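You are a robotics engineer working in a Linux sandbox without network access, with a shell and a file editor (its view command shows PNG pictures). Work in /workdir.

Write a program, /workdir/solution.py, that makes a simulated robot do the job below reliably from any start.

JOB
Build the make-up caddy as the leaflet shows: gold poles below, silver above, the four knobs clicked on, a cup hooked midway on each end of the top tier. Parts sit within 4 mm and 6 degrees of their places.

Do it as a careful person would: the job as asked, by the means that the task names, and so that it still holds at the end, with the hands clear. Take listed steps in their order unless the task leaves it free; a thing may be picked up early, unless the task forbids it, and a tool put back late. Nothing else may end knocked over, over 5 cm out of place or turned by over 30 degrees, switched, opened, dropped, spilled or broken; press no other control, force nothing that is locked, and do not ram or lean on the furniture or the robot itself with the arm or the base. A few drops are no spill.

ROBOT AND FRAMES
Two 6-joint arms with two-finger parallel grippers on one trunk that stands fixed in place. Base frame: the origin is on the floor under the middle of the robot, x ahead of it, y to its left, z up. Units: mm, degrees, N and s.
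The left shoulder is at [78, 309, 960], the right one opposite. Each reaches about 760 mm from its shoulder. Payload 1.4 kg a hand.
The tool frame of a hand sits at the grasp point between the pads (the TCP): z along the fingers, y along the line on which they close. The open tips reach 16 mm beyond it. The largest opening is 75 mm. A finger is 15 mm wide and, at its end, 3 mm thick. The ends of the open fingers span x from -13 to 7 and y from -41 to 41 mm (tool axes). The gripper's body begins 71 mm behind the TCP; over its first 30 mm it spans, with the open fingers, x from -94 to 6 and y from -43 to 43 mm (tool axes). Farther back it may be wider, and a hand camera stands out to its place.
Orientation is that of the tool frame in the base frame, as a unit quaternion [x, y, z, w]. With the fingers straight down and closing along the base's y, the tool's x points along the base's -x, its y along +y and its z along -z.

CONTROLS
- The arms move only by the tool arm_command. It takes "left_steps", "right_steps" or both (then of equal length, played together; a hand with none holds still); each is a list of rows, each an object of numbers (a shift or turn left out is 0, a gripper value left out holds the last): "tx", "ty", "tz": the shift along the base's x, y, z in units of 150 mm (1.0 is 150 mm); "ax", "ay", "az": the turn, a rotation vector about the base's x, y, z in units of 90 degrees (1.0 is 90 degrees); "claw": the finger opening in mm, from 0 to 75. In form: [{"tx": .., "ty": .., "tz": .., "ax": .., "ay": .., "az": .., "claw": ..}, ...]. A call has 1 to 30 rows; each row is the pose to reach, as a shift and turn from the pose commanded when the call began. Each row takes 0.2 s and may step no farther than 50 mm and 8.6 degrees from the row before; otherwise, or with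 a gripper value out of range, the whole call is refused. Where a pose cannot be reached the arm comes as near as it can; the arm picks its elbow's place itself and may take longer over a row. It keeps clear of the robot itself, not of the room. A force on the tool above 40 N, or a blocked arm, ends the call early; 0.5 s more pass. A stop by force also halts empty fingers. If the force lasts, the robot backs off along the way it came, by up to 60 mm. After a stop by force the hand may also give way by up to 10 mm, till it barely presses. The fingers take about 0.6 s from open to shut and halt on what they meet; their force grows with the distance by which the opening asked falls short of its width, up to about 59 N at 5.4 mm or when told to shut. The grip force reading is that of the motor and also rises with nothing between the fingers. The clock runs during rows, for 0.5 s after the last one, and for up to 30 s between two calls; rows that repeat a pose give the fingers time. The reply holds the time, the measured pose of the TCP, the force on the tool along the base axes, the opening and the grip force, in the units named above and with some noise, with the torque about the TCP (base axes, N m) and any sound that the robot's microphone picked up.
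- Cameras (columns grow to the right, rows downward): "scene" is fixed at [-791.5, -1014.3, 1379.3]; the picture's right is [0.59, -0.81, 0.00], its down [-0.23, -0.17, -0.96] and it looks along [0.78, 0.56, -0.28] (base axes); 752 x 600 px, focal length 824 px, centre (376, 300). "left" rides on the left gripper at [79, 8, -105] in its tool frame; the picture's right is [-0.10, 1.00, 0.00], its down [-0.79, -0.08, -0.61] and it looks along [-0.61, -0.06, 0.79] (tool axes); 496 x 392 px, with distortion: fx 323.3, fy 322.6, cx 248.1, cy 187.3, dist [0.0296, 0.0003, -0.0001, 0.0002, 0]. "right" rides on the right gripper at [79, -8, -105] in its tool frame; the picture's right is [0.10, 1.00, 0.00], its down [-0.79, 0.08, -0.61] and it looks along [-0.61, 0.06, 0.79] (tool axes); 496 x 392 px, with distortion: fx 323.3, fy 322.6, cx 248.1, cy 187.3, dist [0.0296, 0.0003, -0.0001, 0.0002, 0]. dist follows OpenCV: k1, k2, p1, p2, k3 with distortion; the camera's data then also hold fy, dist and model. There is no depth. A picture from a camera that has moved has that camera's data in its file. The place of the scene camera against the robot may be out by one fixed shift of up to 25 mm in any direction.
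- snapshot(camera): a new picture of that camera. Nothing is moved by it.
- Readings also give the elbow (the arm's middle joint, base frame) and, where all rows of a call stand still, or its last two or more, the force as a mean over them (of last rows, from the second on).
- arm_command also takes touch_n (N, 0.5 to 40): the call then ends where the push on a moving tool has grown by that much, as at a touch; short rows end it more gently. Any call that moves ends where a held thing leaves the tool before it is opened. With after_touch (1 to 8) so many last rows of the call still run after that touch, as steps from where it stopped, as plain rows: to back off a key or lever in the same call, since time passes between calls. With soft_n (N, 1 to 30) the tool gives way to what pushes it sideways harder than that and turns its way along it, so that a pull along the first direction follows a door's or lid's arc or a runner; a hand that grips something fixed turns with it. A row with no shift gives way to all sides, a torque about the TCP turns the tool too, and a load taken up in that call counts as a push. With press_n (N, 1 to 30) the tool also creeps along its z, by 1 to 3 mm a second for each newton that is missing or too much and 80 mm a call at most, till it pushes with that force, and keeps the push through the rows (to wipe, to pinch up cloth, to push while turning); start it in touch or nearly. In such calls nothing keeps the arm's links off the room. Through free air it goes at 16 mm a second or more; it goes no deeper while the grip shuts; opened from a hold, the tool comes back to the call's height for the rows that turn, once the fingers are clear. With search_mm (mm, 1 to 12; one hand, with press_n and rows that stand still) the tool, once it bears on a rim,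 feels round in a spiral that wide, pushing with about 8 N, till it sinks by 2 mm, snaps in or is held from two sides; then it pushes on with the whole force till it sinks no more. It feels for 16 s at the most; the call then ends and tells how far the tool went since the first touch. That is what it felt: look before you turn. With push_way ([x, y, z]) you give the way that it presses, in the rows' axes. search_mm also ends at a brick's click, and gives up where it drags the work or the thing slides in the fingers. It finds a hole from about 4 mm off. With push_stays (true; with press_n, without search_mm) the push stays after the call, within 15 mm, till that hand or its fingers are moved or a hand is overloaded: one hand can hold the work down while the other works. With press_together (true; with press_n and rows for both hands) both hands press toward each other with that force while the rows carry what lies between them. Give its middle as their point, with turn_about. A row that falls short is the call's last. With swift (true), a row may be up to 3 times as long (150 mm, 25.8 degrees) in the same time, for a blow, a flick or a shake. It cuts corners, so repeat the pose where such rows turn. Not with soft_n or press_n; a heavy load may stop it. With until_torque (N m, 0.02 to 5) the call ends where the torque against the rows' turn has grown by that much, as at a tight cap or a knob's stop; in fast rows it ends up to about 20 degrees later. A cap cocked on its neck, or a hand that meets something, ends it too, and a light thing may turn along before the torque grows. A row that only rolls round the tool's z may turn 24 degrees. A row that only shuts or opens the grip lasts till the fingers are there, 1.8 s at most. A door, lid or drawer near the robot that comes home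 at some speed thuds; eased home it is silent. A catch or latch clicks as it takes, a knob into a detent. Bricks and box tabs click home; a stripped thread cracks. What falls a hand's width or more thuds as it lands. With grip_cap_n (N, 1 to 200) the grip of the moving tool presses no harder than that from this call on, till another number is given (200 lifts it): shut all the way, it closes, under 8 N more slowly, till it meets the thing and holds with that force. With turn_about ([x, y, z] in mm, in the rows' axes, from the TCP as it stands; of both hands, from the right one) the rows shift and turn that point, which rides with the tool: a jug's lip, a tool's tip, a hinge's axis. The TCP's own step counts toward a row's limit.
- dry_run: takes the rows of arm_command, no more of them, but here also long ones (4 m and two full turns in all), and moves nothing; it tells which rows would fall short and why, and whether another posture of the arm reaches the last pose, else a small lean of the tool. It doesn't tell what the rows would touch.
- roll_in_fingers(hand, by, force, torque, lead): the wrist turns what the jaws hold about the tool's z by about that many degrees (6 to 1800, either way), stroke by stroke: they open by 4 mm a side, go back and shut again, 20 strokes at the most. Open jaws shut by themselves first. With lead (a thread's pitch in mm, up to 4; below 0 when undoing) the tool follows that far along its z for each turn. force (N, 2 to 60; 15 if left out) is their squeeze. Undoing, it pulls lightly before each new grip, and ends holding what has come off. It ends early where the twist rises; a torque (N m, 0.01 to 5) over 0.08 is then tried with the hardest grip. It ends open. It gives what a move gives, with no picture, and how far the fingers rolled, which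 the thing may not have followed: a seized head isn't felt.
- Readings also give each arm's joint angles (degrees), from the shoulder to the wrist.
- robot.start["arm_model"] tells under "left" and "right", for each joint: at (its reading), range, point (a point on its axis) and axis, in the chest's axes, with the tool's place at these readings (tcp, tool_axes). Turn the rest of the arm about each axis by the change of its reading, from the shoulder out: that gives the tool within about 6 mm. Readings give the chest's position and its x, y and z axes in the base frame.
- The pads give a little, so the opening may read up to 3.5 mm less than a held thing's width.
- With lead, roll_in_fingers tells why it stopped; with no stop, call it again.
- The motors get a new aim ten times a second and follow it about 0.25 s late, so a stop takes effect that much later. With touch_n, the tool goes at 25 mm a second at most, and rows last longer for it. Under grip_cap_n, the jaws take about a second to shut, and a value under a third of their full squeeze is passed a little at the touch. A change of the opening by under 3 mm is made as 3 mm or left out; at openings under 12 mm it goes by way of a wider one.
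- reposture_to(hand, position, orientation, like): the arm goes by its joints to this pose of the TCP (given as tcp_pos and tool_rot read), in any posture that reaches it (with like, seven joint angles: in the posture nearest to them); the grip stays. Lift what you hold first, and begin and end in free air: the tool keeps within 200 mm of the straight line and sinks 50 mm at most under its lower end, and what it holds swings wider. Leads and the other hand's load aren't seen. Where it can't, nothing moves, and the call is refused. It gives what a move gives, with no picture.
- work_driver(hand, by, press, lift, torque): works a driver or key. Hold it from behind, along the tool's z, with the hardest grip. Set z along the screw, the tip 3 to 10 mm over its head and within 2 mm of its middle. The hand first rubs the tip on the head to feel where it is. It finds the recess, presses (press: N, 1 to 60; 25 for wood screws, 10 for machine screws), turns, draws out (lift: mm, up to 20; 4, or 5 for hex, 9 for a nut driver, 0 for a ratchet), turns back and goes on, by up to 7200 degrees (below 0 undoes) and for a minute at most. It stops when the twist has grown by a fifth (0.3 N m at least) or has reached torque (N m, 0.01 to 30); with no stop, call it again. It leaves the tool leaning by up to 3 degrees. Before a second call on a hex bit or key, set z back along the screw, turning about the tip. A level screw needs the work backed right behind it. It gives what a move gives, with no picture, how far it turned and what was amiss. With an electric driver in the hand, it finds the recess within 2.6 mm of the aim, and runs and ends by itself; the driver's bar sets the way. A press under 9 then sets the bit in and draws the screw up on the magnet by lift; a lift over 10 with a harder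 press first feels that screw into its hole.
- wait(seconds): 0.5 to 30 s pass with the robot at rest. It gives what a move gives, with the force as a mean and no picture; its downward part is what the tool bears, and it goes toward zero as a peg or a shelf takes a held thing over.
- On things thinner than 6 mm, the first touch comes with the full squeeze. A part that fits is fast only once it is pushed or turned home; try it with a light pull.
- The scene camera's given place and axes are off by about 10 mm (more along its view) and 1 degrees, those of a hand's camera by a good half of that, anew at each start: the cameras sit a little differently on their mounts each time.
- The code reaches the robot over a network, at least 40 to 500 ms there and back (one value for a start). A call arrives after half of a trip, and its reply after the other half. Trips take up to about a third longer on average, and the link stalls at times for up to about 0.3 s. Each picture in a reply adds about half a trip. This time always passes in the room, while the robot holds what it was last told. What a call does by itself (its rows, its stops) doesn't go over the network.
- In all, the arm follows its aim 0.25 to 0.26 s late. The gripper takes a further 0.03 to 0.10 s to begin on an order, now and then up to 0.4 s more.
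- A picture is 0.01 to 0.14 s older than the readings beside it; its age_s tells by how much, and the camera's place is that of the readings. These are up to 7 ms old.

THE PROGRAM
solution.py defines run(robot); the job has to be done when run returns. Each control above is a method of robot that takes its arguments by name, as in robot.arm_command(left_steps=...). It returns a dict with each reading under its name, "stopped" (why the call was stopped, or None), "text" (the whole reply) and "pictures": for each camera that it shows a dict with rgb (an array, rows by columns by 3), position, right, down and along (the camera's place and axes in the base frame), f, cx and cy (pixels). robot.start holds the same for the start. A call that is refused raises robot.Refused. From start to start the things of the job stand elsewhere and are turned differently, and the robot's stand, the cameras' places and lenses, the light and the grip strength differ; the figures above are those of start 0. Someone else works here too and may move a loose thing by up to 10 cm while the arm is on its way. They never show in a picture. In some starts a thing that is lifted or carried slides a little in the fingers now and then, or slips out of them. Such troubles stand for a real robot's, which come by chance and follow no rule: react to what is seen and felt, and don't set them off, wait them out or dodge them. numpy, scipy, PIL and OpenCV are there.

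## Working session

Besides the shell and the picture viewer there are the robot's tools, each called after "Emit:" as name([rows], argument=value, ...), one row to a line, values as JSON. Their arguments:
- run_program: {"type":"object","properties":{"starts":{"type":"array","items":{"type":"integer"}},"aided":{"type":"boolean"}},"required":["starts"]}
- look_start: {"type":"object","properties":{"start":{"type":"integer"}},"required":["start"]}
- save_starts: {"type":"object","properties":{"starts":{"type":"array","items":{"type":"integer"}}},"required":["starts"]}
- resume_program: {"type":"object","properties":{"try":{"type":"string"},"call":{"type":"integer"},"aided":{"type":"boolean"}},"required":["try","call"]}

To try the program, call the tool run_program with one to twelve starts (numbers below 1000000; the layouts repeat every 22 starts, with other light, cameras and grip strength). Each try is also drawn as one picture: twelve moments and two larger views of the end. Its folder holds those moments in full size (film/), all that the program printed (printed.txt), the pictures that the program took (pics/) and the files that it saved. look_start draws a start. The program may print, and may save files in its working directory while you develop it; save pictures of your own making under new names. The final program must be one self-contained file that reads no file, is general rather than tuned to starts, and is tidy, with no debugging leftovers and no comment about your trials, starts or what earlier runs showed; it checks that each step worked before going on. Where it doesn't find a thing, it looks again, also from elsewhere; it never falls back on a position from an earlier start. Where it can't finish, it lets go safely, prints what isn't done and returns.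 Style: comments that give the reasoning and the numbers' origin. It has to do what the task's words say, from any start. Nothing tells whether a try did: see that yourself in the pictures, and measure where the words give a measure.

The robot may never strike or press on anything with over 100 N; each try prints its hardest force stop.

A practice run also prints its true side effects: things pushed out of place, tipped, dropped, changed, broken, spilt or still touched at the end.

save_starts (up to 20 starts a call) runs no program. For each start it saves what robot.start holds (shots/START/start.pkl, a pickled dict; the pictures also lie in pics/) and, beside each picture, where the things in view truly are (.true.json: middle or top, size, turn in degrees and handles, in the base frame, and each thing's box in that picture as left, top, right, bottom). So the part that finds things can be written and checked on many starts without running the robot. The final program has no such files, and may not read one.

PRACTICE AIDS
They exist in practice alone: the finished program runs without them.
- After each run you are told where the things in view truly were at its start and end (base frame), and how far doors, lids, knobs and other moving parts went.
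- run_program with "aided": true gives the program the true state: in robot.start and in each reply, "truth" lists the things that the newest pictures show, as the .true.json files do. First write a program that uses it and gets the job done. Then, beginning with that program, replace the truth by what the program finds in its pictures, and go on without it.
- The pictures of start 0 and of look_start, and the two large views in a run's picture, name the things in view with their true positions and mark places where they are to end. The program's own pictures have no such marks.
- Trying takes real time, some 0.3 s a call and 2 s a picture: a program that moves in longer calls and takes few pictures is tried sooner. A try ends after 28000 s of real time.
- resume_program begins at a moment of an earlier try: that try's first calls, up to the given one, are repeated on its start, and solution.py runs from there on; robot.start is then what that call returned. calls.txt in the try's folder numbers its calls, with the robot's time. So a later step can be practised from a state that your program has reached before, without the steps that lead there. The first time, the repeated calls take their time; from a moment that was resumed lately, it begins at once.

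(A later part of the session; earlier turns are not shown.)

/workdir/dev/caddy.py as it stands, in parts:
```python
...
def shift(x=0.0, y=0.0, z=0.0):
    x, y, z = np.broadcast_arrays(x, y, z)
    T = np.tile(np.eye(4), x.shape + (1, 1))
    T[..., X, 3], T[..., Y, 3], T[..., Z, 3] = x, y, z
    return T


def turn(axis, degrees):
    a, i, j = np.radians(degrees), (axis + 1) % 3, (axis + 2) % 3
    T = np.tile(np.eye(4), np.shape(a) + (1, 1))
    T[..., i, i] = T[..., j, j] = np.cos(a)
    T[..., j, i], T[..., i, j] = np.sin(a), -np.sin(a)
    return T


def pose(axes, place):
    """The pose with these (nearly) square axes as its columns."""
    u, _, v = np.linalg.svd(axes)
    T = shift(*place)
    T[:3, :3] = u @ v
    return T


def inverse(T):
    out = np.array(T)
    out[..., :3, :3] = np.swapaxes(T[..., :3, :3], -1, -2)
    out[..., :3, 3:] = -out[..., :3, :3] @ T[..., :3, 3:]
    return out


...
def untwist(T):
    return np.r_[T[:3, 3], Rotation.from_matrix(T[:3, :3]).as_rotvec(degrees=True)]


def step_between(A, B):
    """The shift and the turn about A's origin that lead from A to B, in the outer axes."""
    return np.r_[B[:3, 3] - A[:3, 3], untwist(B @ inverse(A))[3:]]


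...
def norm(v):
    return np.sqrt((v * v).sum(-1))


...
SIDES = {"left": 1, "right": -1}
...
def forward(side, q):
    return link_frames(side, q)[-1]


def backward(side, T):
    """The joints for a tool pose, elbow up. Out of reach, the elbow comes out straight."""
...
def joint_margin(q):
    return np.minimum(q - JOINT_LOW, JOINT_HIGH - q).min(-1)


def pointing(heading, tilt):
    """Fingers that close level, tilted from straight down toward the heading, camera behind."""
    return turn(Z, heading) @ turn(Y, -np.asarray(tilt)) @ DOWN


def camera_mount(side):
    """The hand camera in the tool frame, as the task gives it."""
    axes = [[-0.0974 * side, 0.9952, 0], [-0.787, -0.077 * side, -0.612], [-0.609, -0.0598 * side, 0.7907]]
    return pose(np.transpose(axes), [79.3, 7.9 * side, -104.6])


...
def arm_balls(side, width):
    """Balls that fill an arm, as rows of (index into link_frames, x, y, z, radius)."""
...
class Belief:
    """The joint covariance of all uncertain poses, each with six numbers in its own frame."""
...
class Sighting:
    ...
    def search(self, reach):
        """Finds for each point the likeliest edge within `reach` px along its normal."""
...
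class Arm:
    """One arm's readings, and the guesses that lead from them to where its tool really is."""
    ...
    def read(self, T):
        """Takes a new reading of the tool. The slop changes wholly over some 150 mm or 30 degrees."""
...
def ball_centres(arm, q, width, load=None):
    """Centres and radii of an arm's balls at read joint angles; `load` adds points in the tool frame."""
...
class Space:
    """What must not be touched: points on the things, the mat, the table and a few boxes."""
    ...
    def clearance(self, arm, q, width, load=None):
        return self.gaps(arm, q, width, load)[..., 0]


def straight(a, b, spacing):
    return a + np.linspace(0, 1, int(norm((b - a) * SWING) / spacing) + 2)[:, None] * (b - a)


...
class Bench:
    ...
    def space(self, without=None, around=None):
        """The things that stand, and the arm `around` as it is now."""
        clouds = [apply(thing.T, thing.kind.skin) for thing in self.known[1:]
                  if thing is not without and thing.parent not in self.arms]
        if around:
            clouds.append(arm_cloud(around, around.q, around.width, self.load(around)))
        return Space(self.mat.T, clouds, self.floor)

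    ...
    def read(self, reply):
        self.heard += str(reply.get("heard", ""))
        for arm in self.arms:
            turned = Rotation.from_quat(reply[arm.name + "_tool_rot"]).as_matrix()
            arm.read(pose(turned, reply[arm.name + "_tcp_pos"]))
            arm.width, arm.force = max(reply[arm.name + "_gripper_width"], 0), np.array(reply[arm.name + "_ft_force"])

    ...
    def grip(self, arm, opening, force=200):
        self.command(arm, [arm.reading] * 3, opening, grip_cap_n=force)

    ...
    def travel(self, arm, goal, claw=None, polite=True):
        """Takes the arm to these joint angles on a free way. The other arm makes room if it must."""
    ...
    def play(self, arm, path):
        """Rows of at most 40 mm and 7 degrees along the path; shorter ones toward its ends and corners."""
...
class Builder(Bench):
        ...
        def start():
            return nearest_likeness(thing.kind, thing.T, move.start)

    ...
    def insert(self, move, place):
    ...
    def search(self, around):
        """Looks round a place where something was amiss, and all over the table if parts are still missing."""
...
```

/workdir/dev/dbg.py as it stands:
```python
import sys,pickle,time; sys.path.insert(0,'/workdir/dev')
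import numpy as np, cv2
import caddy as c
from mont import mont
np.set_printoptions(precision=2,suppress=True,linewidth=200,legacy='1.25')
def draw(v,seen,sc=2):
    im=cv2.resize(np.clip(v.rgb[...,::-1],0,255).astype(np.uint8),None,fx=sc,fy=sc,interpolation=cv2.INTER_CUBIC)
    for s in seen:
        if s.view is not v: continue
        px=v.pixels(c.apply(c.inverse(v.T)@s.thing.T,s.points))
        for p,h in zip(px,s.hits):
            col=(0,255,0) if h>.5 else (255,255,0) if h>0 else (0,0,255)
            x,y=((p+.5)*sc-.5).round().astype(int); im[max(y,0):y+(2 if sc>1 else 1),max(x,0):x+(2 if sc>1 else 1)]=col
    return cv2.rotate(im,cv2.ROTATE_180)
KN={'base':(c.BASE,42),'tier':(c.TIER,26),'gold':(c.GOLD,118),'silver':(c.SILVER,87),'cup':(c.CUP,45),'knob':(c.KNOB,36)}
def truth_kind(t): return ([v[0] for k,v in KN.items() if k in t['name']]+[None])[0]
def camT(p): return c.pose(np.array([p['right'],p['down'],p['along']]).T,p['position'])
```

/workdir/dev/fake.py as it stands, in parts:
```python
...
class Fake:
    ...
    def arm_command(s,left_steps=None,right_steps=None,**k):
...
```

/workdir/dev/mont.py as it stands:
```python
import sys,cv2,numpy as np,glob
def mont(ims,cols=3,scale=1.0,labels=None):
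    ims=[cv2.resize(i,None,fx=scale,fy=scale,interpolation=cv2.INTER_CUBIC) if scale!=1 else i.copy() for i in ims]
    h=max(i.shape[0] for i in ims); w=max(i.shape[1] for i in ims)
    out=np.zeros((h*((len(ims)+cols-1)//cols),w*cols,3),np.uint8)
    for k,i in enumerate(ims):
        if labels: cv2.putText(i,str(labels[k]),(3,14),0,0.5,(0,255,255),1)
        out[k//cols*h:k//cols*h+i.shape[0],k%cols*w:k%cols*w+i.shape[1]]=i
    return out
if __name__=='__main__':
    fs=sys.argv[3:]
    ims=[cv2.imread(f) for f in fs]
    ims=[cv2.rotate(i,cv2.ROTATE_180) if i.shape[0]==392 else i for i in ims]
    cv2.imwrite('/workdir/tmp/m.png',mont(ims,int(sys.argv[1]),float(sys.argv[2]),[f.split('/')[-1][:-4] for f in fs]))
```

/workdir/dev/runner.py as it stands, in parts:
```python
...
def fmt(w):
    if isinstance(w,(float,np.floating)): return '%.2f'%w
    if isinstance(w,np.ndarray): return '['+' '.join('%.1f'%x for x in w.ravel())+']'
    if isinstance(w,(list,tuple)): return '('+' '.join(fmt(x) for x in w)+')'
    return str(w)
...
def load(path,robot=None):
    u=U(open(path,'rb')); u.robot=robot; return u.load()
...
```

```bash
cd /workdir; awk '$1>=868 && $1<=915' runs/011_start18/log.txt | grep -v "merit" | cut -c1-120 ; sed -n '/^90[5-9] /p' runs/011_start18/calls.log | cut -c1-220; head -c 1200 runs/011_start18/stops.log
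```

```text
869 1192     look ((knob 0.62))
869 1192   pick knob [0.0 0.1 0.1 0.1 -0.1 0.5]
871 1194   at [-0.1 -0.1 0.6 -0.0 0.2 0.2] [-1.2 -1.0 -0.1]
872 1196   width 19.10 21
874 1197     look ((knob 0.86))
874 1197   held [2.1 0.1 -0.9 -0.3 -0.6 0.0] 19.10
874 1197   watch 0.26 156 [13.6 -200.2 47.2]
875 1197     look ((tier 0.88))
878 1204     look ((knob 0.69) (tier 0.81))
878 1204   hover [1.9 -0.0 -1.2 -0.2 -0.4 0.2]
882 1207     look ((knob 0.66) (tier 0.85))
882 1207   gap 12 [-0.4 1.3 21.7 0.2 0.4 -0.0] [-0.0 0.3 -0.4 0.0 0.2 -0.0]
886 1210     look ((knob 0.69) (tier 0.70))
886 1210   gap 3 [2.0 -1.1 11.8 -0.2 -0.9 0.0] [1.3 0.6 -0.7 -0.0 -0.6 0.0]
890 1214     look ((knob 0.79) (tier 0.83))
890 1214   gap 3 [-0.3 0.9 12.2 -0.0 -0.4 0.0] [0.4 0.6 -0.1 -0.1 -0.5 0.0]
893 1218   push [-1.1 0.6 -4.4 0.2 0.3 0.1] 989.43 [0.0 0.8 0.9] 0.61 
894 1219   push [2.3 -1.3 -0.9 -0.4 -0.8 0.2] 988.53 [-0.1 0.9 2.2] 4.75 
895 1220   push [1.0 0.2 -5.4 -0.5 -0.4 0.0] 983.24 [-1.2 0.6 0.3] 4.34 
896 1221   push [2.9 -1.6 -0.5 -0.4 -1.0 0.2] 982.81 [-1.1 0.4 4.1] 8.86 
897 1223   push [0.9 -0.6 -2.0 0.0 -0.3 -0.1] 980.89 [-2.2 0.2 7.8] 20.90 
898 1224   push [1.2 -1.2 -1.4 0.1 -0.2 -0.2] 979.48 [-0.6 0.3 12.7] 27.83 
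899 1226   push [0.6 0.6 -2.1 0.1 0.3 -0.1] 977.36 [-3.2 0.5 15.7] 34.06 snap
900 1228   eased [0.2 0.6 0.7 -0.2 0.0 0.0] [1.7 -0.9 0.5] True snap
904 1231     look ((knob 0.78))
904 1231   seated [-0.5 0.3 0.3 0.0 -0.1 0.0] snap
905 1231 done knob 2 cpu 343.22
905 1231 == knob 3
905 1231  direct (1.88 2.05) left
908 1244     refit knob 0.33 0.69
908 1244     look ((knob 0.69))
908 1244   pick knob [0.8 6.6 -0.6 -0.1 -0.1 -0.6]
909 1249 TROUBLE knob 3 the left arm was stopped: stopped in row 12 (left hand): the force on the tool passed its limit 
910 1249 done knob 3 cpu 349.83
912 1253 TROUBLE knob 3 the left arm was stopped: stopped in row 9 (left hand): the force on the tool passed its limit a
913 1253 done knob 3 cpu 349.87
915 1257 TROUBLE knob 3 the left arm was stopped: stopped in row 9 (left hand): the force on the tool passed its limit a
906 1242.9 arm_command left 30 [-190.9 -165.0 -110.7 109.1 -1.7 -139.8]   [349.3, -31.5, 1019.3] F [-0.1, -0.3, 0.9] w 35.1 0.0  
907 1244.5 arm_command left 5 [26.6 -52.7 -94.9 1.6 0.4 -2.2]   [386.6, -100.3, 953.5] F [-6.4, 0.4, 15.0] w 35.9 3.5  ['heard: pop']
909 1249.3 arm_command left 18 [-76.9 -19.0 -154.9 45.9 8.6 -47.4]   [392.3, -140.4, 955.1] F [-2.1, 2.5, 5.6] w 36.3 12.0 stopped in row 12 (left hand): the force on the tool passed its limit at 43 N (the readings are f
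time_s: 1249.3
left_tcp_pos: [392.3, -140.4, 955.1]
left_tool_rot: [0.805, 0.329, 0.395, 0.295]
left_ft_force: [-2.1, 2.5, 5.6]
left_wrist_torque: [-0.58, 0.0, 0.18]
left_gripper_width: 36.3
left_grasp_force: 12.0
left_joint angles: [68.4, 38.6, 0.0, 86.6, 10.3, 133.8, -85.8]
left_elbow: [128.0, 128.1, 1166.1]
right_tcp_pos: [491.5, -4.4, 1006.6]
right_tool_rot: [-0.63, 0.677, 0.248, 0.288]
right_ft_force: [-2.1, -2.5, 0.9]
right_wrist_torque: [-0.01, 0.1, 0.08]
right_gripper_width: 74.9
right_grasp_force: 0.2
right_joint angles: [26.6, 40.0, 0.0, 50.3, 61.4, 53.8, -49.9]
right_elbow: [230.0, -214.9, 1161.9]
left joints allow a turn about the tool's z of: [20.0, -40.0]
chest position: [-0.2, 0.1, 960.0]
chest axes: [[1.0, 0.0, 0.0001], [0.0, 1.0, 0.0], [-0.0001, 0.0, 1.0]]
stops so far: 1, the hardest at 43 N
stopped in row 12 (left hand): the force on the tool passed its limit at 43 N (the readings are from after the stop); the commanded pose is now the measured one
time_s: 1253.3
left_tcp_pos: [402.3, -141.2, 958.8]
left_tool_rot: [0.718, 0.351, 0.493, 0.343]
left_ft_force: [-0.9, 0.9, 8.0]
left_wrist_torque: [-0.21, -0.05, 0.16]
left_gripper_width: 35.1
left_grasp_force: 6.1
lef
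```

```bash
cd /workdir; awk '$1>=560 && $1<=650' runs/011_start12/log.txt | grep -v "merit" | grep -v look| cut -c1-120 ; 
```

```text
563 796 TROUBLE knob 2 the knob has shifted in the fingers
564 796 done knob 2 cpu 148.55
564 796 == knob 2
564 796  direct (inf) right
564 796  detour 0.64 right [345.5 -264.6 760.1]
570 811   push [1.2 -0.0 -5.3 0.2 -0.3 0.0] 773.98 [0.3 -0.1 0.2] -0.32 snap
571 812   push [-0.2 1.4 -2.2 0.4 -0.3 0.1] 771.91 [0.1 -2.1 6.4] 2.50 snap
571 812   down [-0.2 1.5 0.9 0.4 -0.0 0.1] [0.1 -2.1 6.4]
574 815   rests [0.8 -1.8 0.0 -0.0 -0.1 -0.6]
574 815  direct (0.75) right
576 818   pick knob [-0.1 1.4 -0.0 0.0 0.0 0.0]
578 820   pick knob [0.0 1.4 0.1 -0.0 0.0 0.2]
581 823   at [0.5 -0.0 0.2 -0.2 0.0 0.0] [-0.1 0.2 1.0]
582 825   width 19.20 21
584 826   held [0.0 -0.0 -1.5 -0.1 -0.8 0.3] 19.20
584 826   watch 0.14 163 [-10.9 228.7 79.7]
589 835   hover [0.9 0.2 -2.6 -0.1 -0.9 0.3]
592 841   gap 12 [1.8 0.8 21.7 -0.1 -0.9 -0.0] [0.6 -0.1 -0.3 -0.2 -0.6 -0.0]
595 847   gap 3 [0.1 0.1 12.3 -0.4 -0.1 0.0] [0.3 -0.3 0.2 -0.0 0.3 0.0]
596 853   push [-0.1 -1.1 -7.4 -0.3 -0.1 -0.1] 985.95 [1.1 2.5 0.9] -2.49 
597 854   push [-0.4 -0.2 -2.4 -0.2 -0.1 -0.1] 983.53 [0.0 0.9 0.6] 0.03 
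598 855   push [0.5 0.9 -2.2 0.6 -0.4 -0.4] 981.30 [0.3 -1.0 2.3] 2.88 
599 856   push [2.7 1.6 -0.5 1.3 -1.3 -0.7] 980.88 [-0.2 -0.2 4.4] 7.71 
600 857   push [2.0 0.0 -0.8 0.3 -0.6 -0.4] 980.30 [0.1 -0.3 4.2] 12.03 
601 859   push [0.9 1.5 -2.5 -0.3 0.3 0.5] 977.90 [-0.7 -0.3 9.1] 25.77 
602 861   push [0.5 0.7 -1.8 0.3 -0.1 0.3] 976.06 [-0.6 -0.3 12.3] 33.85 
603 862   push [-0.7 1.7 -2.3 -0.3 0.3 0.5] 973.74 [-0.7 -1.2 17.2] 41.28 snap
604 864   eased [1.3 0.1 -0.3 0.3 -0.3 -0.0] [-1.0 -2.3 0.4] True snap
608 868   seated [-0.0 -0.5 0.3 0.0 -0.0 -0.0] snap
609 868 done knob 2 cpu 164.57
609 868 == knob 3
609 868  direct (inf 0.73) right
611 874   pick knob [-0.5 -0.3 0.0 0.1 0.1 -0.8]
614 877   pick knob [-0.5 -0.4 0.0 0.1 0.1 -0.8]
617 880   at [-1.1 -0.4 -0.4 -0.1 -0.1 -0.1] [-2.4 1.0 1.6]
618 882   width 19.10 21
620 884   held [0.4 0.2 0.0 -0.5 -1.3 0.7] 19.10
620 884   watch 0.02 170 [-9.0 210.9 88.0]
625 892   hover [0.8 0.2 -0.2 -0.2 0.7 0.8]
629 899   gap 12 [0.2 -2.8 21.1 0.1 -1.0 -0.0] [0.1 -0.8 -0.4 -0.2 -0.9 -0.0]
633 906   gap 3 [1.1 0.4 15.1 0.2 -0.9 -0.0] [-0.2 0.4 0.6 -0.0 -0.3 -0.0]
636 914   push [0.6 1.9 -0.6 1.4 -0.5 -0.2] 995.78 [-0.1 -0.2 5.5] 4.62 
637 915   push [1.6 1.0 -0.8 1.4 -0.7 -0.1] 995.14 [-1.3 -1.4 6.3] 9.08 
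638 916   eased [0.4 1.2 14.7 0.4 -0.0 -0.0] [0.7 1.6 3.6] False 
642 918 TROUBLE knob 3 the knob has shifted in the fingers
643 918 done knob 3 cpu 184.80
644 926 == knob 3
644 926  direct (inf) right
644 926  detour 0.63 right [354.2 -280.6 759.9]
645 931 TROUBLE knob 3 the knob slipped out of the right hand
646 931 done knob 3 cpu 186.13
```

```bash
cd /workdir; cp solution.py tmp/stub.py; cat > solution.py <<'E'
import sys; sys.path.insert(0,'/workdir/dev')
from runner import *
from caddy import *
def rows(origin,poses): return [dict(zip(("tx","ty","tz","ax","ay","az"),(step_between(origin,T)/[150,150,150,90,90,90]).tolist())) for T in poses]
def run(robot):
    b=Builder(robot); L,R=b.arms; out=open('exp.txt','w',buffering=1); b.floor=880
    b.play(L,np.array([L.q,[-47.1,43.5,64.7,14.6,41.4,19.8]]))
    b.play(R,np.array([R.q,[5.5,21.6,76.2,52.2,40.7,67.8]]))
    b.grip(L,20)
    def gap(qL,qR):
        a,ra=ball_centres(L,qL,L.width); c,rc=ball_centres(R,qR,R.width)
        D=norm(a[:,None]-c)-ra[:,None]-rc; i,j=np.unravel_index(D.argmin(),D.shape)
        return D.min(),arm_balls(1,round(L.width))[i],arm_balls(-1,round(R.width))[j]
    print(fmt(gap(L.q,R.q)),file=out)
    r=robot.dry_run(left_steps=rows(L.reading,[shift(z=-5*k)@L.reading for k in range(1,10)])); print({k:v for k,v in r.items() if k!='text'},r['text'],file=out)
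    r=robot.arm_command(left_steps=rows(L.reading,[shift(z=-5*k)@L.reading for k in range(1,10)])); print({k:v for k,v in r.items() if k!='text'},r['text'],file=out); b.read(r)
    print(fmt(gap(L.q,R.q)),file=out)
    r=robot.dry_run(left_steps=rows(L.reading,[shift(y=-10*k)@L.reading for k in range(1,10)])); print({k:v for k,v in r.items() if k!='text'},r['text'],file=out)
    r=robot.dry_run(left_steps=rows(L.reading,[shift(x=20*k)@L.reading for k in range(1,10)])); print({k:v for k,v in r.items() if k!='text'},r['text'],file=out)
    r=robot.dry_run(left_steps=rows(L.reading,[shift(y=20*k)@L.reading for k in range(1,10)])); print({k:v for k,v in r.items() if k!='text'},r['text'],file=out)
    print(robot.start['arm_model']['left'],file=out)
E
cat tmp/stub.py
```

```text
import sys; sys.path.insert(0,'/workdir/dev')
from runner import *
def run(robot): whole(robot)
```

Emit:
run_program(starts=[0], aided=true)

```text
start 0: the program ran to its end; ended at 15 s after 8 calls; force stops 0; side effects: none; picture: runs/012_start0/film.png
truly, at the start (base frame, mm): pink caddy base middle [559.0, -17.0, 775.0], turned 168.0 degrees; white caddy tier middle [675.0, 277.0, 767.0], turned 86.0 degrees; white caddy tier middle [636.0, -297.0, 767.0], turned 81.0 degrees; long gold pole middle [430.0, 310.0, 813.0], turned -91.0 degrees; short silver pole middle [412.0, -380.0, 797.0], turned -91.0 degrees; long gold pole middle [429.0, 258.0, 813.0], turned -91.0 degrees; short silver pole middle [414.0, -328.0, 797.0], turned -91.0 degrees; long gold pole middle [427.0, 206.0, 813.0], turned -91.0 degrees; short silver pole middle [415.0, -276.0, 797.0], turned -91.0 degrees; long gold pole middle [426.0, 154.0, 813.0], turned -91.0 degrees; short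 silver pole middle [416.0, -224.0, 797.0], turned -91.0 degrees; pink hanging cup middle [526.0, 196.0, 776.0], turned -162.0 degrees; pink hanging cup middle [512.0, -258.0, 776.0], turned -131.0 degrees; pink ball knob middle [476.0, 131.0, 764.0], turned 63.0 degrees; pink ball knob middle [538.0, 128.0, 764.0], turned 119.0 degrees; pink ball knob middle [526.0, -200.0, 764.0], turned -10.0 degrees
truly, at the end (base frame, mm): pink caddy base middle [559.0, -17.0, 775.0], turned 168.0 degrees; white caddy tier middle [675.0, 277.0, 767.0], turned 86.0 degrees; white caddy tier middle [636.0, -297.0, 767.0], turned 81.0 degrees; long gold pole middle [430.0, 310.0, 813.0], turned -91.0 degrees; short silver pole middle [412.0, -380.0, 797.0], turned -91.0 degrees; long gold pole middle [429.0, 258.0, 813.0], turned -91.0 degrees; short silver pole middle [414.0, -328.0, 797.0], turned -91.0 degrees; long gold pole middle [427.0, 206.0, 813.0], turned -91.0 degrees; short silver pole middle [415.0, -276.0, 797.0], turned -91.0 degrees; long gold pole middle [426.0, 154.0, 813.0], turned -91.0 degrees; short silver pole middle [416.0, -224.0, 797.0], turned -91.0 degrees; pink hanging cup middle [526.0, 196.0, 776.0], turned -162.0 degrees; pink hanging cup middle [512.0, -258.0, 776.0], turned -131.0 degrees; pink ball knob middle [476.0, 131.0, 764.0], turned 63.0 degrees; pink ball knob middle [538.0, 128.0, 764.0], turned 119.0 degrees; pink ball knob middle [526.0, -200.0, 764.0], turned -10.0 degrees
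```

```bash
cd /workdir; cut -c1-1500 runs/012_start0/exp.txt | grep -v "^right_\|^chest\|^left_w\|^left_g"
```

```text
(24.00 [3.0 45.0 0.0 -70.0 42.0] [6.0 -73.0 28.0 -82.0 21.0])
{'stopped': None, 'left hand would fall short': 'row 7, 8, 9 (row 7: the arm would meet the other arm; short by 3.0 mm and 0.0 degrees; no clear posture reaches the last pose from here; it does with the tool turned by [-6.0, 1.0, -14.0] degrees about the base axes)', 'truth': [{'name': 'pink caddy base', 'centre': [559.0, -17.0, 775.0], 'size': [200.0, 120.0, 42.0], 'yaw': 168.0, 'tilt': 0, 'foot_top_z': [754.0, 796.0]}, {'name': 'white caddy tier', 'centre': [675.0, 277.0, 767.0], 'size': [200.0, 120.0, 26.0], 'yaw': 86.0, 'tilt': 0, 'foot_top_z': [754.0, 780.0]}, {'name': 'white caddy tier', 'centre': [636.0, -297.0, 767.0], 'size': [200.0, 120.0, 26.0], 'yaw': 81.0, 'tilt': 0, 'foot_top_z': [754.0, 780.0]}, {'name': 'long gold pole', 'centre': [430.0, 310.0, 813.0], 'size': [14.0, 14.0, 118.0], 'yaw': -91.0, 'tilt': 0, 'foot_top_z': [754.0, 872.0]}, {'name': 'short silver pole', 'centre': [412.0, -380.0, 797.0], 'size': [14.0, 14.0, 87.0], 'yaw': -91.0, 'tilt': 0, 'foot_top_z': [754.0, 841.0]}, {'name': 'long gold pole', 'centre': [429.0, 258.0, 813.0], 'size': [14.0, 14.0, 118.0], 'yaw': -91.0, 'tilt': 0, 'foot_top_z': [754.0, 872.0]}, {'name': 'short silver pole', 'centre': [414.0, -328.0, 797.0], 'size': [14.0, 14.0, 87.0], 'yaw': -91.0, 'tilt': 0, 'foot_top_z': [754.0, 841.0]}, {'name': 'long gold pole', 'centre': [427.0, 206.0, 813.0], 'size': [14.0, 14.0, 118.0], 'yaw': -91.0, 'tilt': 0, 'foot_top_z': [754.0, 872.0]}, {'name': 'short silver pole', 'centre': [415.0, -
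{'stopped': None, 'time_s': 13.5, 'left_tcp_pos': [543.5, -76.7, 953.0], 'left_tool_rot': [0.033, 0.839, 0.013, 0.543], 'left_ft_force': [0.3, 0.1, 0.8], 'left_wrist_torque': [0.01, 0.0, 0.0], 'left_gripper_width': 20.1, 'left_grasp_force': 0.0, 'left_joint angles': [47.2, 44.3, 0.0, 70.3, 8.3, 131.2, 19.5], 'left_elbow': [198.9, 149.8, 1148.9], 'left hand out of reach, approached as far as the arm can': 'row 8 (row 8: the arm would meet the other arm; short by 7.0 mm and 0.0 degrees)', 'right_tcp_pos': [515.9, -179.5, 1026.2], 'right_tool_rot': [-0.612, 0.676, 0.159, 0.378], 'right_ft_force': [-1.1, 0.9, 0.3], 'right_wrist_torque': [0.01, 0.02, -0.01], 'right_gripper_width': 74.9, 'right_grasp_force': 0.0, 'right_joint angles': [5.6, 21.3, 0.0, 76.6, 52.2, 50.0, -67.7], 'right_elbow': [175.0, -288.9, 1205.9], "left joints allow a turn about the tool's z of": [0.0, -100.0], 'chest position': [0.2, 0.0, 960.1], 'chest axes': [[1.0, 0.0, 0.0], [0.0, 1.0, 0.0], [0.0, 0.0, 1.0]], 'truth': [{'name': 'pink caddy base', 'centre': [559.0, -17.0, 775.0], 'size': [200.0, 120.0, 42.0], 'yaw': 168.0, 'tilt': 0, 'foot_top_z': [754.0, 796.0]}, {'name': 'white caddy tier', 'centre': [675.0, 277.0, 767.0], 'size': [200.0, 120.0, 26.0], 'yaw': 86.0, 'tilt': 0, 'foot_top_z': [754.0, 780.0]}, {'name': 'white caddy tier', 'centre': [636.0, -297.0, 767.0], 'size': [200.0, 120.0, 26.0], 'yaw': 81.0, 'tilt': 0, 'foot_top_z': [754.0, 780.0]}, {'name': 'long gold pole', 'centre': [430.0, 310.0, 813.0
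left_tcp_pos: [543.5, -76.7, 953.0]
left_tool_rot: [0.033, 0.839, 0.013, 0.543]
left_ft_force: [0.3, 0.1, 0.8]
left_joint angles: [47.2, 44.3, 0.0, 70.3, 8.3, 131.2, 19.5]
left_elbow: [198.9, 149.8, 1148.9]
left hand out of reach, approached as far as the arm can: row 8 (row 8: the arm would meet the other arm; short by 7.0 mm and 0.0 degrees)
left joints allow a turn about the tool's z of: [0.0, -100.0]
(20.22 [3.0 45.0 0.0 -70.0 42.0] [6.0 -61.1 51.1 -56.0 9.9])
{'stopped': None, 'left hand would fall short': 'row 1, 2, 3, 4, 5, 6, 7, 8, 9 (row 1: the arm would meet the other arm; short by 10.0 mm and 0.0 degrees; no clear posture reaches the last pose from here; it does with the tool turned by [-12.0, 2.0, -27.0] degrees about the base axes)', 'truth': [{'name': 'pink caddy base', 'centre': [559.0, -17.0, 775.0], 'size': [200.0, 120.0, 42.0], 'yaw': 168.0, 'tilt': 0, 'foot_top_z': [754.0, 796.0]}, {'name': 'white caddy tier', 'centre': [675.0, 277.0, 767.0], 'size': [200.0, 120.0, 26.0], 'yaw': 86.0, 'tilt': 0, 'foot_top_z': [754.0, 780.0]}, {'name': 'white caddy tier', 'centre': [636.0, -297.0, 767.0], 'size': [200.0, 120.0, 26.0], 'yaw': 81.0, 'tilt': 0, 'foot_top_z': [754.0, 780.0]}, {'name': 'long gold pole', 'centre': [430.0, 310.0, 813.0], 'size': [14.0, 14.0, 118.0], 'yaw': -91.0, 'tilt': 0, 'foot_top_z': [754.0, 872.0]}, {'name': 'short silver pole', 'centre': [412.0, -380.0, 797.0], 'size': [14.0, 14.0, 87.0], 'yaw': -91.0, 'tilt': 0, 'foot_top_z': [754.0, 841.0]}, {'name': 'long gold pole', 'centre': [429.0, 258.0, 813.0], 'size': [14.0, 14.0, 118.0], 'yaw': -91.0, 'tilt': 0, 'foot_top_z': [754.0, 872.0]}, {'name': 'short silver pole', 'centre': [414.0, -328.0, 797.0], 'size': [14.0, 14.0, 87.0], 'yaw': -91.0, 'tilt': 0, 'foot_top_z': [754.0, 841.0]}, {'name':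 'long gold pole', 'centre': [427.0, 206.0, 813.0], 'size': [14.0, 14.0, 118.0], 'yaw': -91.0, 'tilt': 0, 'foot_top_z': [754.0, 872.0]}, {'name': 'short silver pole',
{'stopped': None, 'left hand would fall short': 'row 5, 6, 7, 8, 9 (row 5: the arm is stretched; short by 6.0 mm and 0.0 degrees; no clear posture reaches the last pose from here)', 'truth': [{'name': 'pink caddy base', 'centre': [559.0, -17.0, 775.0], 'size': [200.0, 120.0, 42.0], 'yaw': 168.0, 'tilt': 0, 'foot_top_z': [754.0, 796.0]}, {'name': 'white caddy tier', 'centre': [675.0, 277.0, 767.0], 'size': [200.0, 120.0, 26.0], 'yaw': 86.0, 'tilt': 0, 'foot_top_z': [754.0, 780.0]}, {'name': 'white caddy tier', 'centre': [636.0, -297.0, 767.0], 'size': [200.0, 120.0, 26.0], 'yaw': 81.0, 'tilt': 0, 'foot_top_z': [754.0, 780.0]}, {'name': 'long gold pole', 'centre': [430.0, 310.0, 813.0], 'size': [14.0, 14.0, 118.0], 'yaw': -91.0, 'tilt': 0, 'foot_top_z': [754.0, 872.0]}, {'name': 'short silver pole', 'centre': [412.0, -380.0, 797.0], 'size': [14.0, 14.0, 87.0], 'yaw': -91.0, 'tilt': 0, 'foot_top_z': [754.0, 841.0]}, {'name': 'long gold pole', 'centre': [429.0, 258.0, 813.0], 'size': [14.0, 14.0, 118.0], 'yaw': -91.0, 'tilt': 0, 'foot_top_z': [754.0, 872.0]}, {'name': 'short silver pole', 'centre': [414.0, -328.0, 797.0], 'size': [14.0, 14.0, 87.0], 'yaw': -91.0, 'tilt': 0, 'foot_top_z': [754.0, 841.0]}, {'name': 'long gold pole', 'centre': [427.0, 206.0, 813.0], 'size': [14.0, 14.0, 118.0], 'yaw': -91.0, 'tilt': 0, 'foot_top_z': [754.0, 872.0]}, {'name': 'short silver pole', 'centre': [415.0, -276.0, 797.0], 'size': [14.0, 14.0, 87.0], 'yaw': -91.0, 'tilt': 0, 'foot_top_z': [754
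{'stopped': None, 'every row is in reach': '', 'truth': [{'name': 'pink caddy base', 'centre': [559.0, -17.0, 775.0], 'size': [200.0, 120.0, 42.0], 'yaw': 168.0, 'tilt': 0, 'foot_top_z': [754.0, 796.0]}, {'name': 'white caddy tier', 'centre': [675.0, 277.0, 767.0], 'size': [200.0, 120.0, 26.0], 'yaw': 86.0, 'tilt': 0, 'foot_top_z': [754.0, 780.0]}, {'name': 'white caddy tier', 'centre': [636.0, -297.0, 767.0], 'size': [200.0, 120.0, 26.0], 'yaw': 81.0, 'tilt': 0, 'foot_top_z': [754.0, 780.0]}, {'name': 'long gold pole', 'centre': [430.0, 310.0, 813.0], 'size': [14.0, 14.0, 118.0], 'yaw': -91.0, 'tilt': 0, 'foot_top_z': [754.0, 872.0]}, {'name': 'short silver pole', 'centre': [412.0, -380.0, 797.0], 'size': [14.0, 14.0, 87.0], 'yaw': -91.0, 'tilt': 0, 'foot_top_z': [754.0, 841.0]}, {'name': 'long gold pole', 'centre': [429.0, 258.0, 813.0], 'size': [14.0, 14.0, 118.0], 'yaw': -91.0, 'tilt': 0, 'foot_top_z': [754.0, 872.0]}, {'name': 'short silver pole', 'centre': [414.0, -328.0, 797.0], 'size': [14.0, 14.0, 87.0], 'yaw': -91.0, 'tilt': 0, 'foot_top_z': [754.0, 841.0]}, {'name': 'long gold pole', 'centre': [427.0, 206.0, 813.0], 'size': [14.0, 14.0, 118.0], 'yaw': -91.0, 'tilt': 0, 'foot_top_z': [754.0, 872.0]}, {'name': 'short silver pole', 'centre': [415.0, -276.0, 797.0], 'size': [14.0, 14.0, 87.0], 'yaw': -91.0, 'tilt': 0, 'foot_top_z': [754.0, 841.0]}, {'name': 'long gold pole', 'centre': [426.0, 154.0, 813.0], 'size': [14.0, 14.0, 118.0], 'yaw': -91.0, 'tilt': 0, 'foot_to
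{'at': [-27.99, 4.58, 0.0, 98.57, 76.74, 90.36, -27.71], 'range': [[-148.0, 173.0], [-88.0, 118.0], [0.0, 0.0], [2.0, 175.0], [-88.0, 88.0], [2.0, 178.0], [-118.0, 118.0]], 'point': [[60.0, 300.0, -40.9], [77.7, 309.4, 0.0], [77.7, 309.4, 0.0], [96.3, 319.2, 263.2], [319.0, 437.6, 265.9], [354.0, 456.2, 192.0], [319.1, 437.9, 156.6]], 'axis': [[0.0, 0.0, -1.0], [-0.4693, 0.883, 0.0], [0.0, 0.0, 0.0], [-0.4693, 0.883, 0.0], [-0.4693, 0.883, 0.0], [0.883, 0.4693, 0.002], [0.0012, -0.0065, 1.0]], 'slides': [False, False, False, False, False, False, False], 'tcp': [274.9, 438.6, 25.6], 'tool_axes': [[-1.0, -0.0048, 0.0011], [-0.0048, 1.0, 0.0065], [-0.0012, 0.0065, -1.0]]}
```

```bash
cd /workdir
cat > solution.py <<'E'
import sys; sys.path.insert(0,'/workdir/dev')
from runner import *
from caddy import *
import re
def rows(origin,poses): return [dict(zip(("tx","ty","tz","ax","ay","az"),(step_between(origin,T)/[150,150,150,90,90,90]).tolist())) for T in poses]
def run(robot):
    b=Builder(robot); L,R=b.arms; b.floor=890; rng=np.random.default_rng(int(abs(robot.start['right_tcp_pos'][1])*10)); data=[]
    def rand(arm,lo,hi,n=400):
        T=shift(*rng.uniform(lo,hi,(n,3)).T)@pointing(rng.uniform(-150,150,n),rng.uniform(-30,70,n))@turn(Z,rng.uniform(-25,25,n))
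        q=backward(arm.side,T); return q[joint_margin(q)>4]
    def gap(A,qa,B):
        a,ra=ball_centres(A,qa,A.width); c,rc=ball_centres(B,B.q,B.width)
        return (norm(a[...,None,:]-c)-ra[:,None]-rc).min((-1,-2))
    t0=time.time()
    for it in range(14):
        A,B=(L,R) if it%2 else (R,L)
        try:
            b.travel(A,b.homes[A],rng.choice([20,35,75]))
            q=rand(B,(300,-150,930),(560,150,1050)); q=q[b.space().clearance(B,q,75)>20]
            b.travel(B,q[0],rng.choice([20,35,75]))
        except Trouble as e: print(e); continue
        for k in range(30):
            p=B.reading[:3,3]
            q=rand(A,p-[200,150,150],p+[80,150,100]) if k<24 else rand(A,(200,-400,760),(700,400,1100))
            q=q[Space(b.mat.T,[],700).clearance(A,q,75)>5]
            if k<24: q=q[gap(A,q,B)<0]
            if not len(q): continue
            line=straight(A.q,q[0],3); g=gap(A,line,B); i=np.argmax(g<80) if k<24 else len(line)-1
            qs=np.r_[line[np.linspace(0,i,9).astype(int)[1:]],line[i+1::3][:22]]
            try: r=robot.dry_run(**{A.name+'_steps':rows(A.reading,forward(A.side,qs))})
            except robot.Refused as e: continue
            data.append(dict(side=A.side,qs=qs,w=A.width,qo=B.q,wo=B.width,msg=r.get(A.name+' hand would fall short')))
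        pickle.dump(data,open('dry.pkl','wb'))
        if time.time()-t0>420: break
E
```

```text
(no output)
```

Emit:
run_program(starts=[0,3], aided=true)

```text
start 0: the program ran to its end; ended at 313 s after 299 calls; force stops 0; side effects: none; picture: runs/013_start0/film.png
truly, at the start (base frame, mm): pink caddy base middle [559.0, -17.0, 775.0], turned 168.0 degrees; white caddy tier middle [675.0, 277.0, 767.0], turned 86.0 degrees; white caddy tier middle [636.0, -297.0, 767.0], turned 81.0 degrees; long gold pole middle [430.0, 310.0, 813.0], turned -91.0 degrees; short silver pole middle [412.0, -380.0, 797.0], turned -91.0 degrees; long gold pole middle [429.0, 258.0, 813.0], turned -91.0 degrees; short silver pole middle [414.0, -328.0, 797.0], turned -91.0 degrees; long gold pole middle [427.0, 206.0, 813.0], turned -91.0 degrees; short silver pole middle [415.0, -276.0, 797.0], turned -91.0 degrees; long gold pole middle [426.0, 154.0, 813.0], turned -91.0 degrees; short silver pole middle [416.0, -224.0, 797.0], turned -91.0 degrees; pink hanging cup middle [526.0, 196.0, 776.0], turned -162.0 degrees; pink hanging cup middle [512.0, -258.0, 776.0], turned -131.0 degrees; pink ball knob middle [476.0, 131.0, 764.0], turned 63.0 degrees; pink ball knob middle [538.0, 128.0, 764.0], turned 119.0 degrees; pink ball knob middle [526.0, -200.0, 764.0], turned -10.0 degrees
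truly, at the end (base frame, mm): pink caddy base middle [559.0, -17.0, 775.0], turned 168.0 degrees; white caddy tier middle [675.0, 277.0, 767.0], turned 86.0 degrees; white caddy tier middle [636.0, -297.0, 767.0], turned 81.0 degrees; long gold pole middle [430.0, 310.0, 813.0], turned -91.0 degrees; short silver pole middle [412.0, -380.0, 797.0], turned -91.0 degrees; long gold pole middle [429.0, 258.0, 813.0], turned -91.0 degrees; short silver pole middle [414.0, -328.0, 797.0], turned -91.0 degrees; long gold pole middle [427.0, 206.0, 813.0], turned -91.0 degrees; short silver pole middle [415.0, -276.0, 797.0], turned -91.0 degrees; long gold pole middle [426.0, 154.0, 813.0], turned -91.0 degrees; short silver pole middle [416.0, -224.0, 797.0], turned -91.0 degrees; pink hanging cup middle [526.0, 196.0, 776.0], turned -162.0 degrees; pink hanging cup middle [512.0, -258.0, 776.0], turned -131.0 degrees; pink ball knob middle [476.0, 131.0, 764.0], turned 63.0 degrees; pink ball knob middle [538.0, 128.0, 764.0], turned 119.0 degrees; pink ball knob middle [526.0, -200.0, 764.0], turned -10.0 degrees

start 3: the program ran to its end; ended at 263 s after 399 calls; force stops 0; side effects: none; picture: runs/013_start3/film.png
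truly, at the start (base frame, mm): pink caddy base middle [505.0, 47.0, 775.0], turned 104.0 degrees; white caddy tier middle [662.0, 255.0, 766.0], turned -167.0 degrees; white caddy tier middle [620.0, -190.0, 767.0], turned -81.0 degrees; long gold pole middle [373.0, 395.0, 813.0], turned -87.0 degrees; short silver pole middle [407.0, -294.0, 797.0], turned -87.0 degrees; long gold pole middle [375.0, 343.0, 813.0], turned -87.0 degrees; short silver pole middle [405.0, -242.0, 797.0], turned -87.0 degrees; long gold pole middle [378.0, 292.0, 813.0], turned -87.0 degrees; short silver pole middle [402.0, -190.0, 797.0], turned -87.0 degrees; long gold pole middle [380.0, 240.0, 813.0], turned -87.0 degrees; short silver pole middle [399.0, -138.0, 797.0], turned -87.0 degrees; pink hanging cup middle [632.0, 132.0, 776.0], turned 61.0 degrees; pink hanging cup middle [458.0, -168.0, 776.0], turned 116.0 degrees; pink ball knob middle [409.0, 448.0, 754.0], turned 108.0 degrees; pink ball knob middle [452.0, 307.0, 764.0], turned -32.0 degrees; pink ball knob middle [382.0, -20.0, 764.0], turned -148.0 degrees
truly, at the end (base frame, mm): pink caddy base middle [505.0, 47.0, 775.0], turned 104.0 degrees; white caddy tier middle [662.0, 255.0, 766.0], turned -167.0 degrees; white caddy tier middle [620.0, -190.0, 767.0], turned -81.0 degrees; long gold pole middle [373.0, 395.0, 813.0], turned -87.0 degrees; short silver pole middle [407.0, -294.0, 797.0], turned -87.0 degrees; long gold pole middle [375.0, 343.0, 813.0], turned -87.0 degrees; short silver pole middle [405.0, -242.0, 797.0], turned -87.0 degrees; long gold pole middle [378.0, 292.0, 813.0], turned -87.0 degrees; short silver pole middle [402.0, -190.0, 797.0], turned -87.0 degrees; long gold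 pole middle [380.0, 240.0, 813.0], turned -87.0 degrees; short silver pole middle [399.0, -138.0, 797.0], turned -87.0 degrees; pink hanging cup middle [632.0, 132.0, 776.0], turned 61.0 degrees; pink hanging cup middle [458.0, -168.0, 776.0], turned 116.0 degrees; pink ball knob middle [409.0, 448.0, 754.0], turned 108.0 degrees; pink ball knob middle [452.0, 307.0, 764.0], turned -32.0 degrees; pink ball knob middle [382.0, -20.0, 764.0], turned -148.0 degrees
```

```bash
cd /workdir; cp tmp/stub.py solution.py; cat > dev/t17.py <<'E'
from runner import *
from caddy import *
import re,collections
D=sum((pickle.load(open(f'/workdir/runs/013_start{n}/dry.pkl','rb')) for n in (0,3)),[])
print(len(D),collections.Counter(re.search(r'\(row \d+: ([^;]*)',d['msg']).group(1) if d['msg'] else None for d in D))
be=Belief(); A={1:Arm(be,'left'),-1:Arm(be,'right')}; G=[]; B=[]
for d in D:
    if not d['msg']: continue
    m=re.search(r'\(row (\d+): ([^;]*); short by ([\d.]+)',d['msg']); i=int(m.group(1))-1; s=d['side']
    if 'other arm' not in m.group(2): print(m.group(2),i,fmt(d['qs'][i]),fmt(forward(s,d['qs'][i])[:3,3]),s); continue
    if i<9: print('early',i); continue
    q=d['qs'][i]*.5+.5*d['qs'][i-1]
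    a,ra=ball_centres(A[s],q,d['w']); c_,rc=ball_centres(A[-s],d['qo'],d['wo'])
    M=norm(a[:,None]-c_)-ra[:,None]-rc; i1,j=np.unravel_index(M.argmin(),M.shape)
    G.append((M.min(),arm_balls(s,round(d['w']))[i1],arm_balls(-s,round(d['wo']))[j])); B.append((s,q,d['w'],d['qo'],d['wo']))
pickle.dump(B,open('/workdir/tmp/bound.pkl','wb'))
g=np.array([x[0] for x in G]); print(len(g),np.percentile(g,[0,5,25,50,75,90,95,99,100]))
for x in sorted(G,key=lambda x:-x[0])[:14]: print(fmt(x))
E
cd dev; python3 t17.py | cut -c1-200
```

```text
630 Counter({'the arm would meet the other arm': 347, None: 282, "the arm would meet the robot's body": 1})
early 5
early 5
early 5
early 4
early 6
early 4
early 6
early 4
early 7
early 6
early 5
early 7
early 7
early 6
early 6
early 7
early 5
early 7
early 4
early 5
early 4
early 7
the arm would meet the robot's body 5 [13.0 -25.5 140.5 45.4 4.8 10.0] [246.8 349.6 907.8] 1
early 6
early 5
early 4
early 4
early 6
early 5
early 3
early 6
317 [-41.15 -22.92  -9.63  -2.48   4.47   9.75  11.66  18.37  22.9 ]
(22.90 [6.0 -61.1 -51.1 -56.0 9.9] [3.0 45.0 0.0 -70.0 42.0])
(19.86 [3.0 45.0 0.0 -70.0 42.0] [6.0 -73.0 0.0 -82.0 21.0])
(19.47 [3.0 45.0 0.0 -70.0 42.0] [6.0 -61.1 51.1 -56.0 9.9])
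(19.20 [6.0 -73.0 -28.0 -82.0 21.0] [3.0 45.0 0.0 -70.0 42.0])
(14.00 [3.0 0.0 0.0 0.0 45.0] [3.0 45.0 0.0 -70.0 42.0])
(13.77 [3.0 0.0 0.0 -70.0 42.0] [6.0 -53.2 50.3 -44.0 9.5])
(13.56 [3.0 45.0 0.0 -70.0 42.0] [6.0 -61.1 51.1 -56.0 9.9])
(13.02 [3.0 0.0 0.0 0.0 45.0] [3.0 45.0 0.0 -70.0 42.0])
(12.96 [6.0 -73.0 -28.0 -82.0 21.0] [6.0 -61.1 31.1 -56.0 9.9])
(12.74 [3.0 0.0 0.0 0.0 45.0] [3.0 45.0 0.0 -70.0 42.0])
(12.63 [3.0 45.0 0.0 -70.0 42.0] [6.0 -1.9 19.3 -30.0 7.0])
(12.15 [3.0 0.0 0.0 -70.0 42.0] [6.0 -73.0 28.0 -82.0 21.0])
(12.13 [3.0 45.0 0.0 -70.0 42.0] [3.0 45.0 0.0 -70.0 42.0])
(12.11 [6.0 -73.0 28.0 -82.0 21.0] [3.0 45.0 0.0 -70.0 42.0])
```

```bash
cd /workdir/dev; cat >> t17.py <<'E'
print()
for d in D:
    if not d['msg'] or 'other arm' not in d['msg']: continue
    m=re.search(r'\(row (\d+): ([^;]*); short by ([\d.]+)',d['msg']); i=int(m.group(1))-1; s=d['side']
    if i>=9: continue
    a,ra=ball_centres(A[s],d['qs'][i],d['w']); c_,rc=ball_centres(A[-s],d['qo'],d['wo'])
    M=norm(a[:,None]-c_)-ra[:,None]-rc; print('E',i,'%.0f'%M.min(),m.group(3),end=' | ')
E
python3 t17.py | tail -1
```

```text
E 5 -25 27.0 | E 5 7 14.0 | E 5 -50 75.0 | E 4 -30 28.0 | E 6 -27 27.0 | E 4 -56 56.0 | E 6 -36 33.0 | E 4 -8 18.0 | E 7 7 34.0 | E 6 -37 62.0 | E 5 -41 60.0 | E 7 7 63.0 | E 7 -34 53.0 | E 6 -48 82.0 | E 6 8 15.0 | E 7 -67 90.0 | E 5 -58 77.0 | E 7 -6 12.0 | E 4 -23 29.0 | E 5 -49 103.0 | E 4 -7 18.0 | E 7 -29 58.0 | E 6 -4 13.0 | E 5 -22 49.0 | E 4 -44 76.0 | E 4 -8 15.0 | E 6 -26 51.0 | E 5 -16 31.0 | E 3 2 6.0 | E 6 12 4.0 | 
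```

```bash
cd /workdir/dev; cat > t18.py <<'E'
from runner import *
from caddy import *
from dbg import camT
import glob
for f in sorted(glob.glob('/workdir/shots/*/start.pkl'))[:12]:
    s=pickle.load(open(f,'rb'))
    print(f.split('/')[-2],end=' ')
    for h,d in SIDES.items():
        T=pose(Rotation.from_quat(s[h+'_tool_rot']).as_matrix(),s[h+'_tcp_pos']); p=s['pictures'][h]
        print(untwist(camT(p)@inverse(camera_mount(d))) [:0],np.round(untwist(inverse(T)@camT(p)@inverse(camera_mount(d))),2),p['f'],end=' ')
    print()
E
python3 t18.py; grep -h "gap 3" ../runs/011_start8/log.txt | awk '{print $11,$12,$13}' | head -40 | tr '\n' ' '
```

```text
0 [] [-0.3  -1.27  0.36  0.09 -0.1   0.08] 323.3 [] [-0.16 -0.28 -0.12  0.11 -0.04 -0.05] 323.3 
1 [] [ 0.69 -0.73  0.55 -0.01 -0.04  0.02] 323.3 [] [ 0.07 -0.01  0.33  0.14  0.02  0.12] 323.3 
10 [] [ 0.5  -0.35  0.79  0.02  0.04 -0.03] 323.3 [] [ 0.03  0.12  0.2  -0.09  0.12 -0.01] 323.3 
11 [] [-0.11 -0.6   0.49 -0.1   0.07 -0.02] 323.3 [] [-0.14  0.42  0.02 -0.01  0.04 -0.16] 323.3 
12 [] [-0.14 -0.81  0.47 -0.03  0.02 -0.06] 323.3 [] [ 0.15  0.21 -0.19  0.06  0.02 -0.05] 323.3 
13 [] [ 0.87 -0.43  0.44 -0.02 -0.    0.13] 323.3 [] [-0.23 -0.11 -0.04  0.02 -0.04  0.19] 323.3 
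14 [] [-0.71 -0.86  0.41  0.06 -0.13 -0.02] 323.3 [] [-0.44  0.28 -0.04  0.03 -0.06  0.04] 323.3 
15 [] [ 0.26 -0.63  0.39  0.04 -0.01  0.  ] 323.3 [] [-0.23 -0.03 -0.19  0.02 -0.04 -0.  ] 323.3 
16 [] [ 1.03 -0.5   0.42  0.02  0.    0.05] 323.3 [] [-0.19 -0.21  0.07 -0.03  0.06  0.07] 323.3 
17 [] [-1.1  -0.79  0.45 -0.   -0.03  0.07] 323.3 [] [-0.27  0.29  0.1  -0.08 -0.07  0.03] 323.3 
18 [] [-0.97  0.16  0.41  0.03  0.01 -0.06] 323.3 [] [-0.32  0.39 -0.07  0.04 -0.08  0.01] 323.3 
19 [] [-0.18  0.85  0.36 -0.04 -0.05 -0.  ] 323.3 [] [-0.16  0.66 -0.05 -0.03  0.01  0.07] 323.3 
[4.3 0.7 -4.9 [-0.9 0.0 0.8 [0.1 -0.3 0.2 [-0.2 -0.4 0.5 [0.2 -0.4 -0.3 [-0.3 -0.9 0.1 [-0.4 0.5 -0.1 [-0.8 -0.7 -0.9 [-0.2 -0.3 -0.6 [-0.5 -0.8 -0.1 [-0.4 -0.6 -0.5 [0.3 -0.4 -0.4 [1.0 1.2 0.4 [-0.7 -0.1 -0.6 [-0.1 -0.2 0.2 [-0.1 -0.6 -0.6 [-0.3 -0.3 -0.8 [0.2 -0.2 0.1 [-0.1 -0.1 -0.4 [-0.3 -0.4 -0.2 [-0.5 -0.7 -0.2 [-0.9 -0.8 -0.4 [-0.2 -0.9 -0.2 [-0.4 -0.0 -0.8 [-0.4 -0.7 -1.3 [-0.7 -0.9 -0.2 [-0.5 -0.6 -0.8 [-0.1 -1.0 0.2 [-0.4 -0.8 -0.1 [-0.3 -1.0 -0.9 [-0.3 -0.8 -0.2 [-0.9 -0.7 -0.4 [-0.4 -0.8 -0.3 [-1.0 -0.9 -0.9 [-0.1 -1.0 0.5 [-1.0 -0.8 -0.9 [-0.9 -1.6 -0.9 [-0.5 -0.3 -0.4 [0.2 -0.5 0.0 [-0.1 -0.1 0.3 
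```

```bash
cd /workdir/dev; cat > t19.py <<'E'
from runner import *
from caddy import *
from dbg import camT
import glob,json,re
for n in (8,18,1):
    d=f'/workdir/runs/011_start{n}'; snaps=[int(l.split()[0]) for l in open(d+'/calls.txt') if 'snapshot' in l]
    fs=sorted(glob.glob(d+'/pics/*.json'),key=lambda f:int(f.split('/')[-1].split('_')[0]))[3:]
    log={}
    for l in open(d+'/calls.log'):
        w=l.split(); m=re.search(r'\[([-\d., ]+)\] F',l)
        log[int(w[0])]=(w[3],np.array(eval(m.group(1))))
    E={'left':[],'right':[]}
    for call,f in zip(snaps,fs):
        h=f.split('_')[-1][:-5]
        if call-1 in log and log[call-1][0]==h:
            T=camT(json.load(open(f)))@inverse(camera_mount(SIDES[h])); e=T[:3,3]-log[call-1][1]; E[h].append(np.r_[e,e@T[:3,:3]])
    for h,e in E.items(): e=np.array(e); print(n,h,len(e),'base',np.median(e[:,:3],0),e[:,:3].std(0),'tool',np.median(e[:,3:],0),e[:,3:].std(0))
E
python3 t19.py
```

```text
8 left 116 base [-0.32 -0.82 -0.31] [0.16 0.22 0.23] tool [ 0.15 -0.8   0.22] [0.41 0.37 0.32]
8 right 130 base [ 0.01 -0.15  0.03] [0.2  0.22 0.17] tool [-0.05  0.02 -0.1 ] [0.26 0.19 0.18]
18 left 255 base [ 0.7   0.24 -0.33] [0.25 0.22 0.29] tool [-0.03  0.41  0.34] [0.48 0.61 0.28]
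18 right 336 base [0.03 0.25 0.1 ] [0.27 0.25 0.23] tool [-0.15  0.2  -0.05] [0.26 0.29 0.21]
1 left 142 base [-1.   -0.6  -0.42] [0.27 0.25 0.23] tool [ 0.36 -1.01  0.28] [0.49 0.39 0.45]
1 right 161 base [-0.12 -0.25 -0.03] [0.27 0.23 0.27] tool [ 0.03 -0.08 -0.1 ] [0.32 0.32 0.22]
```

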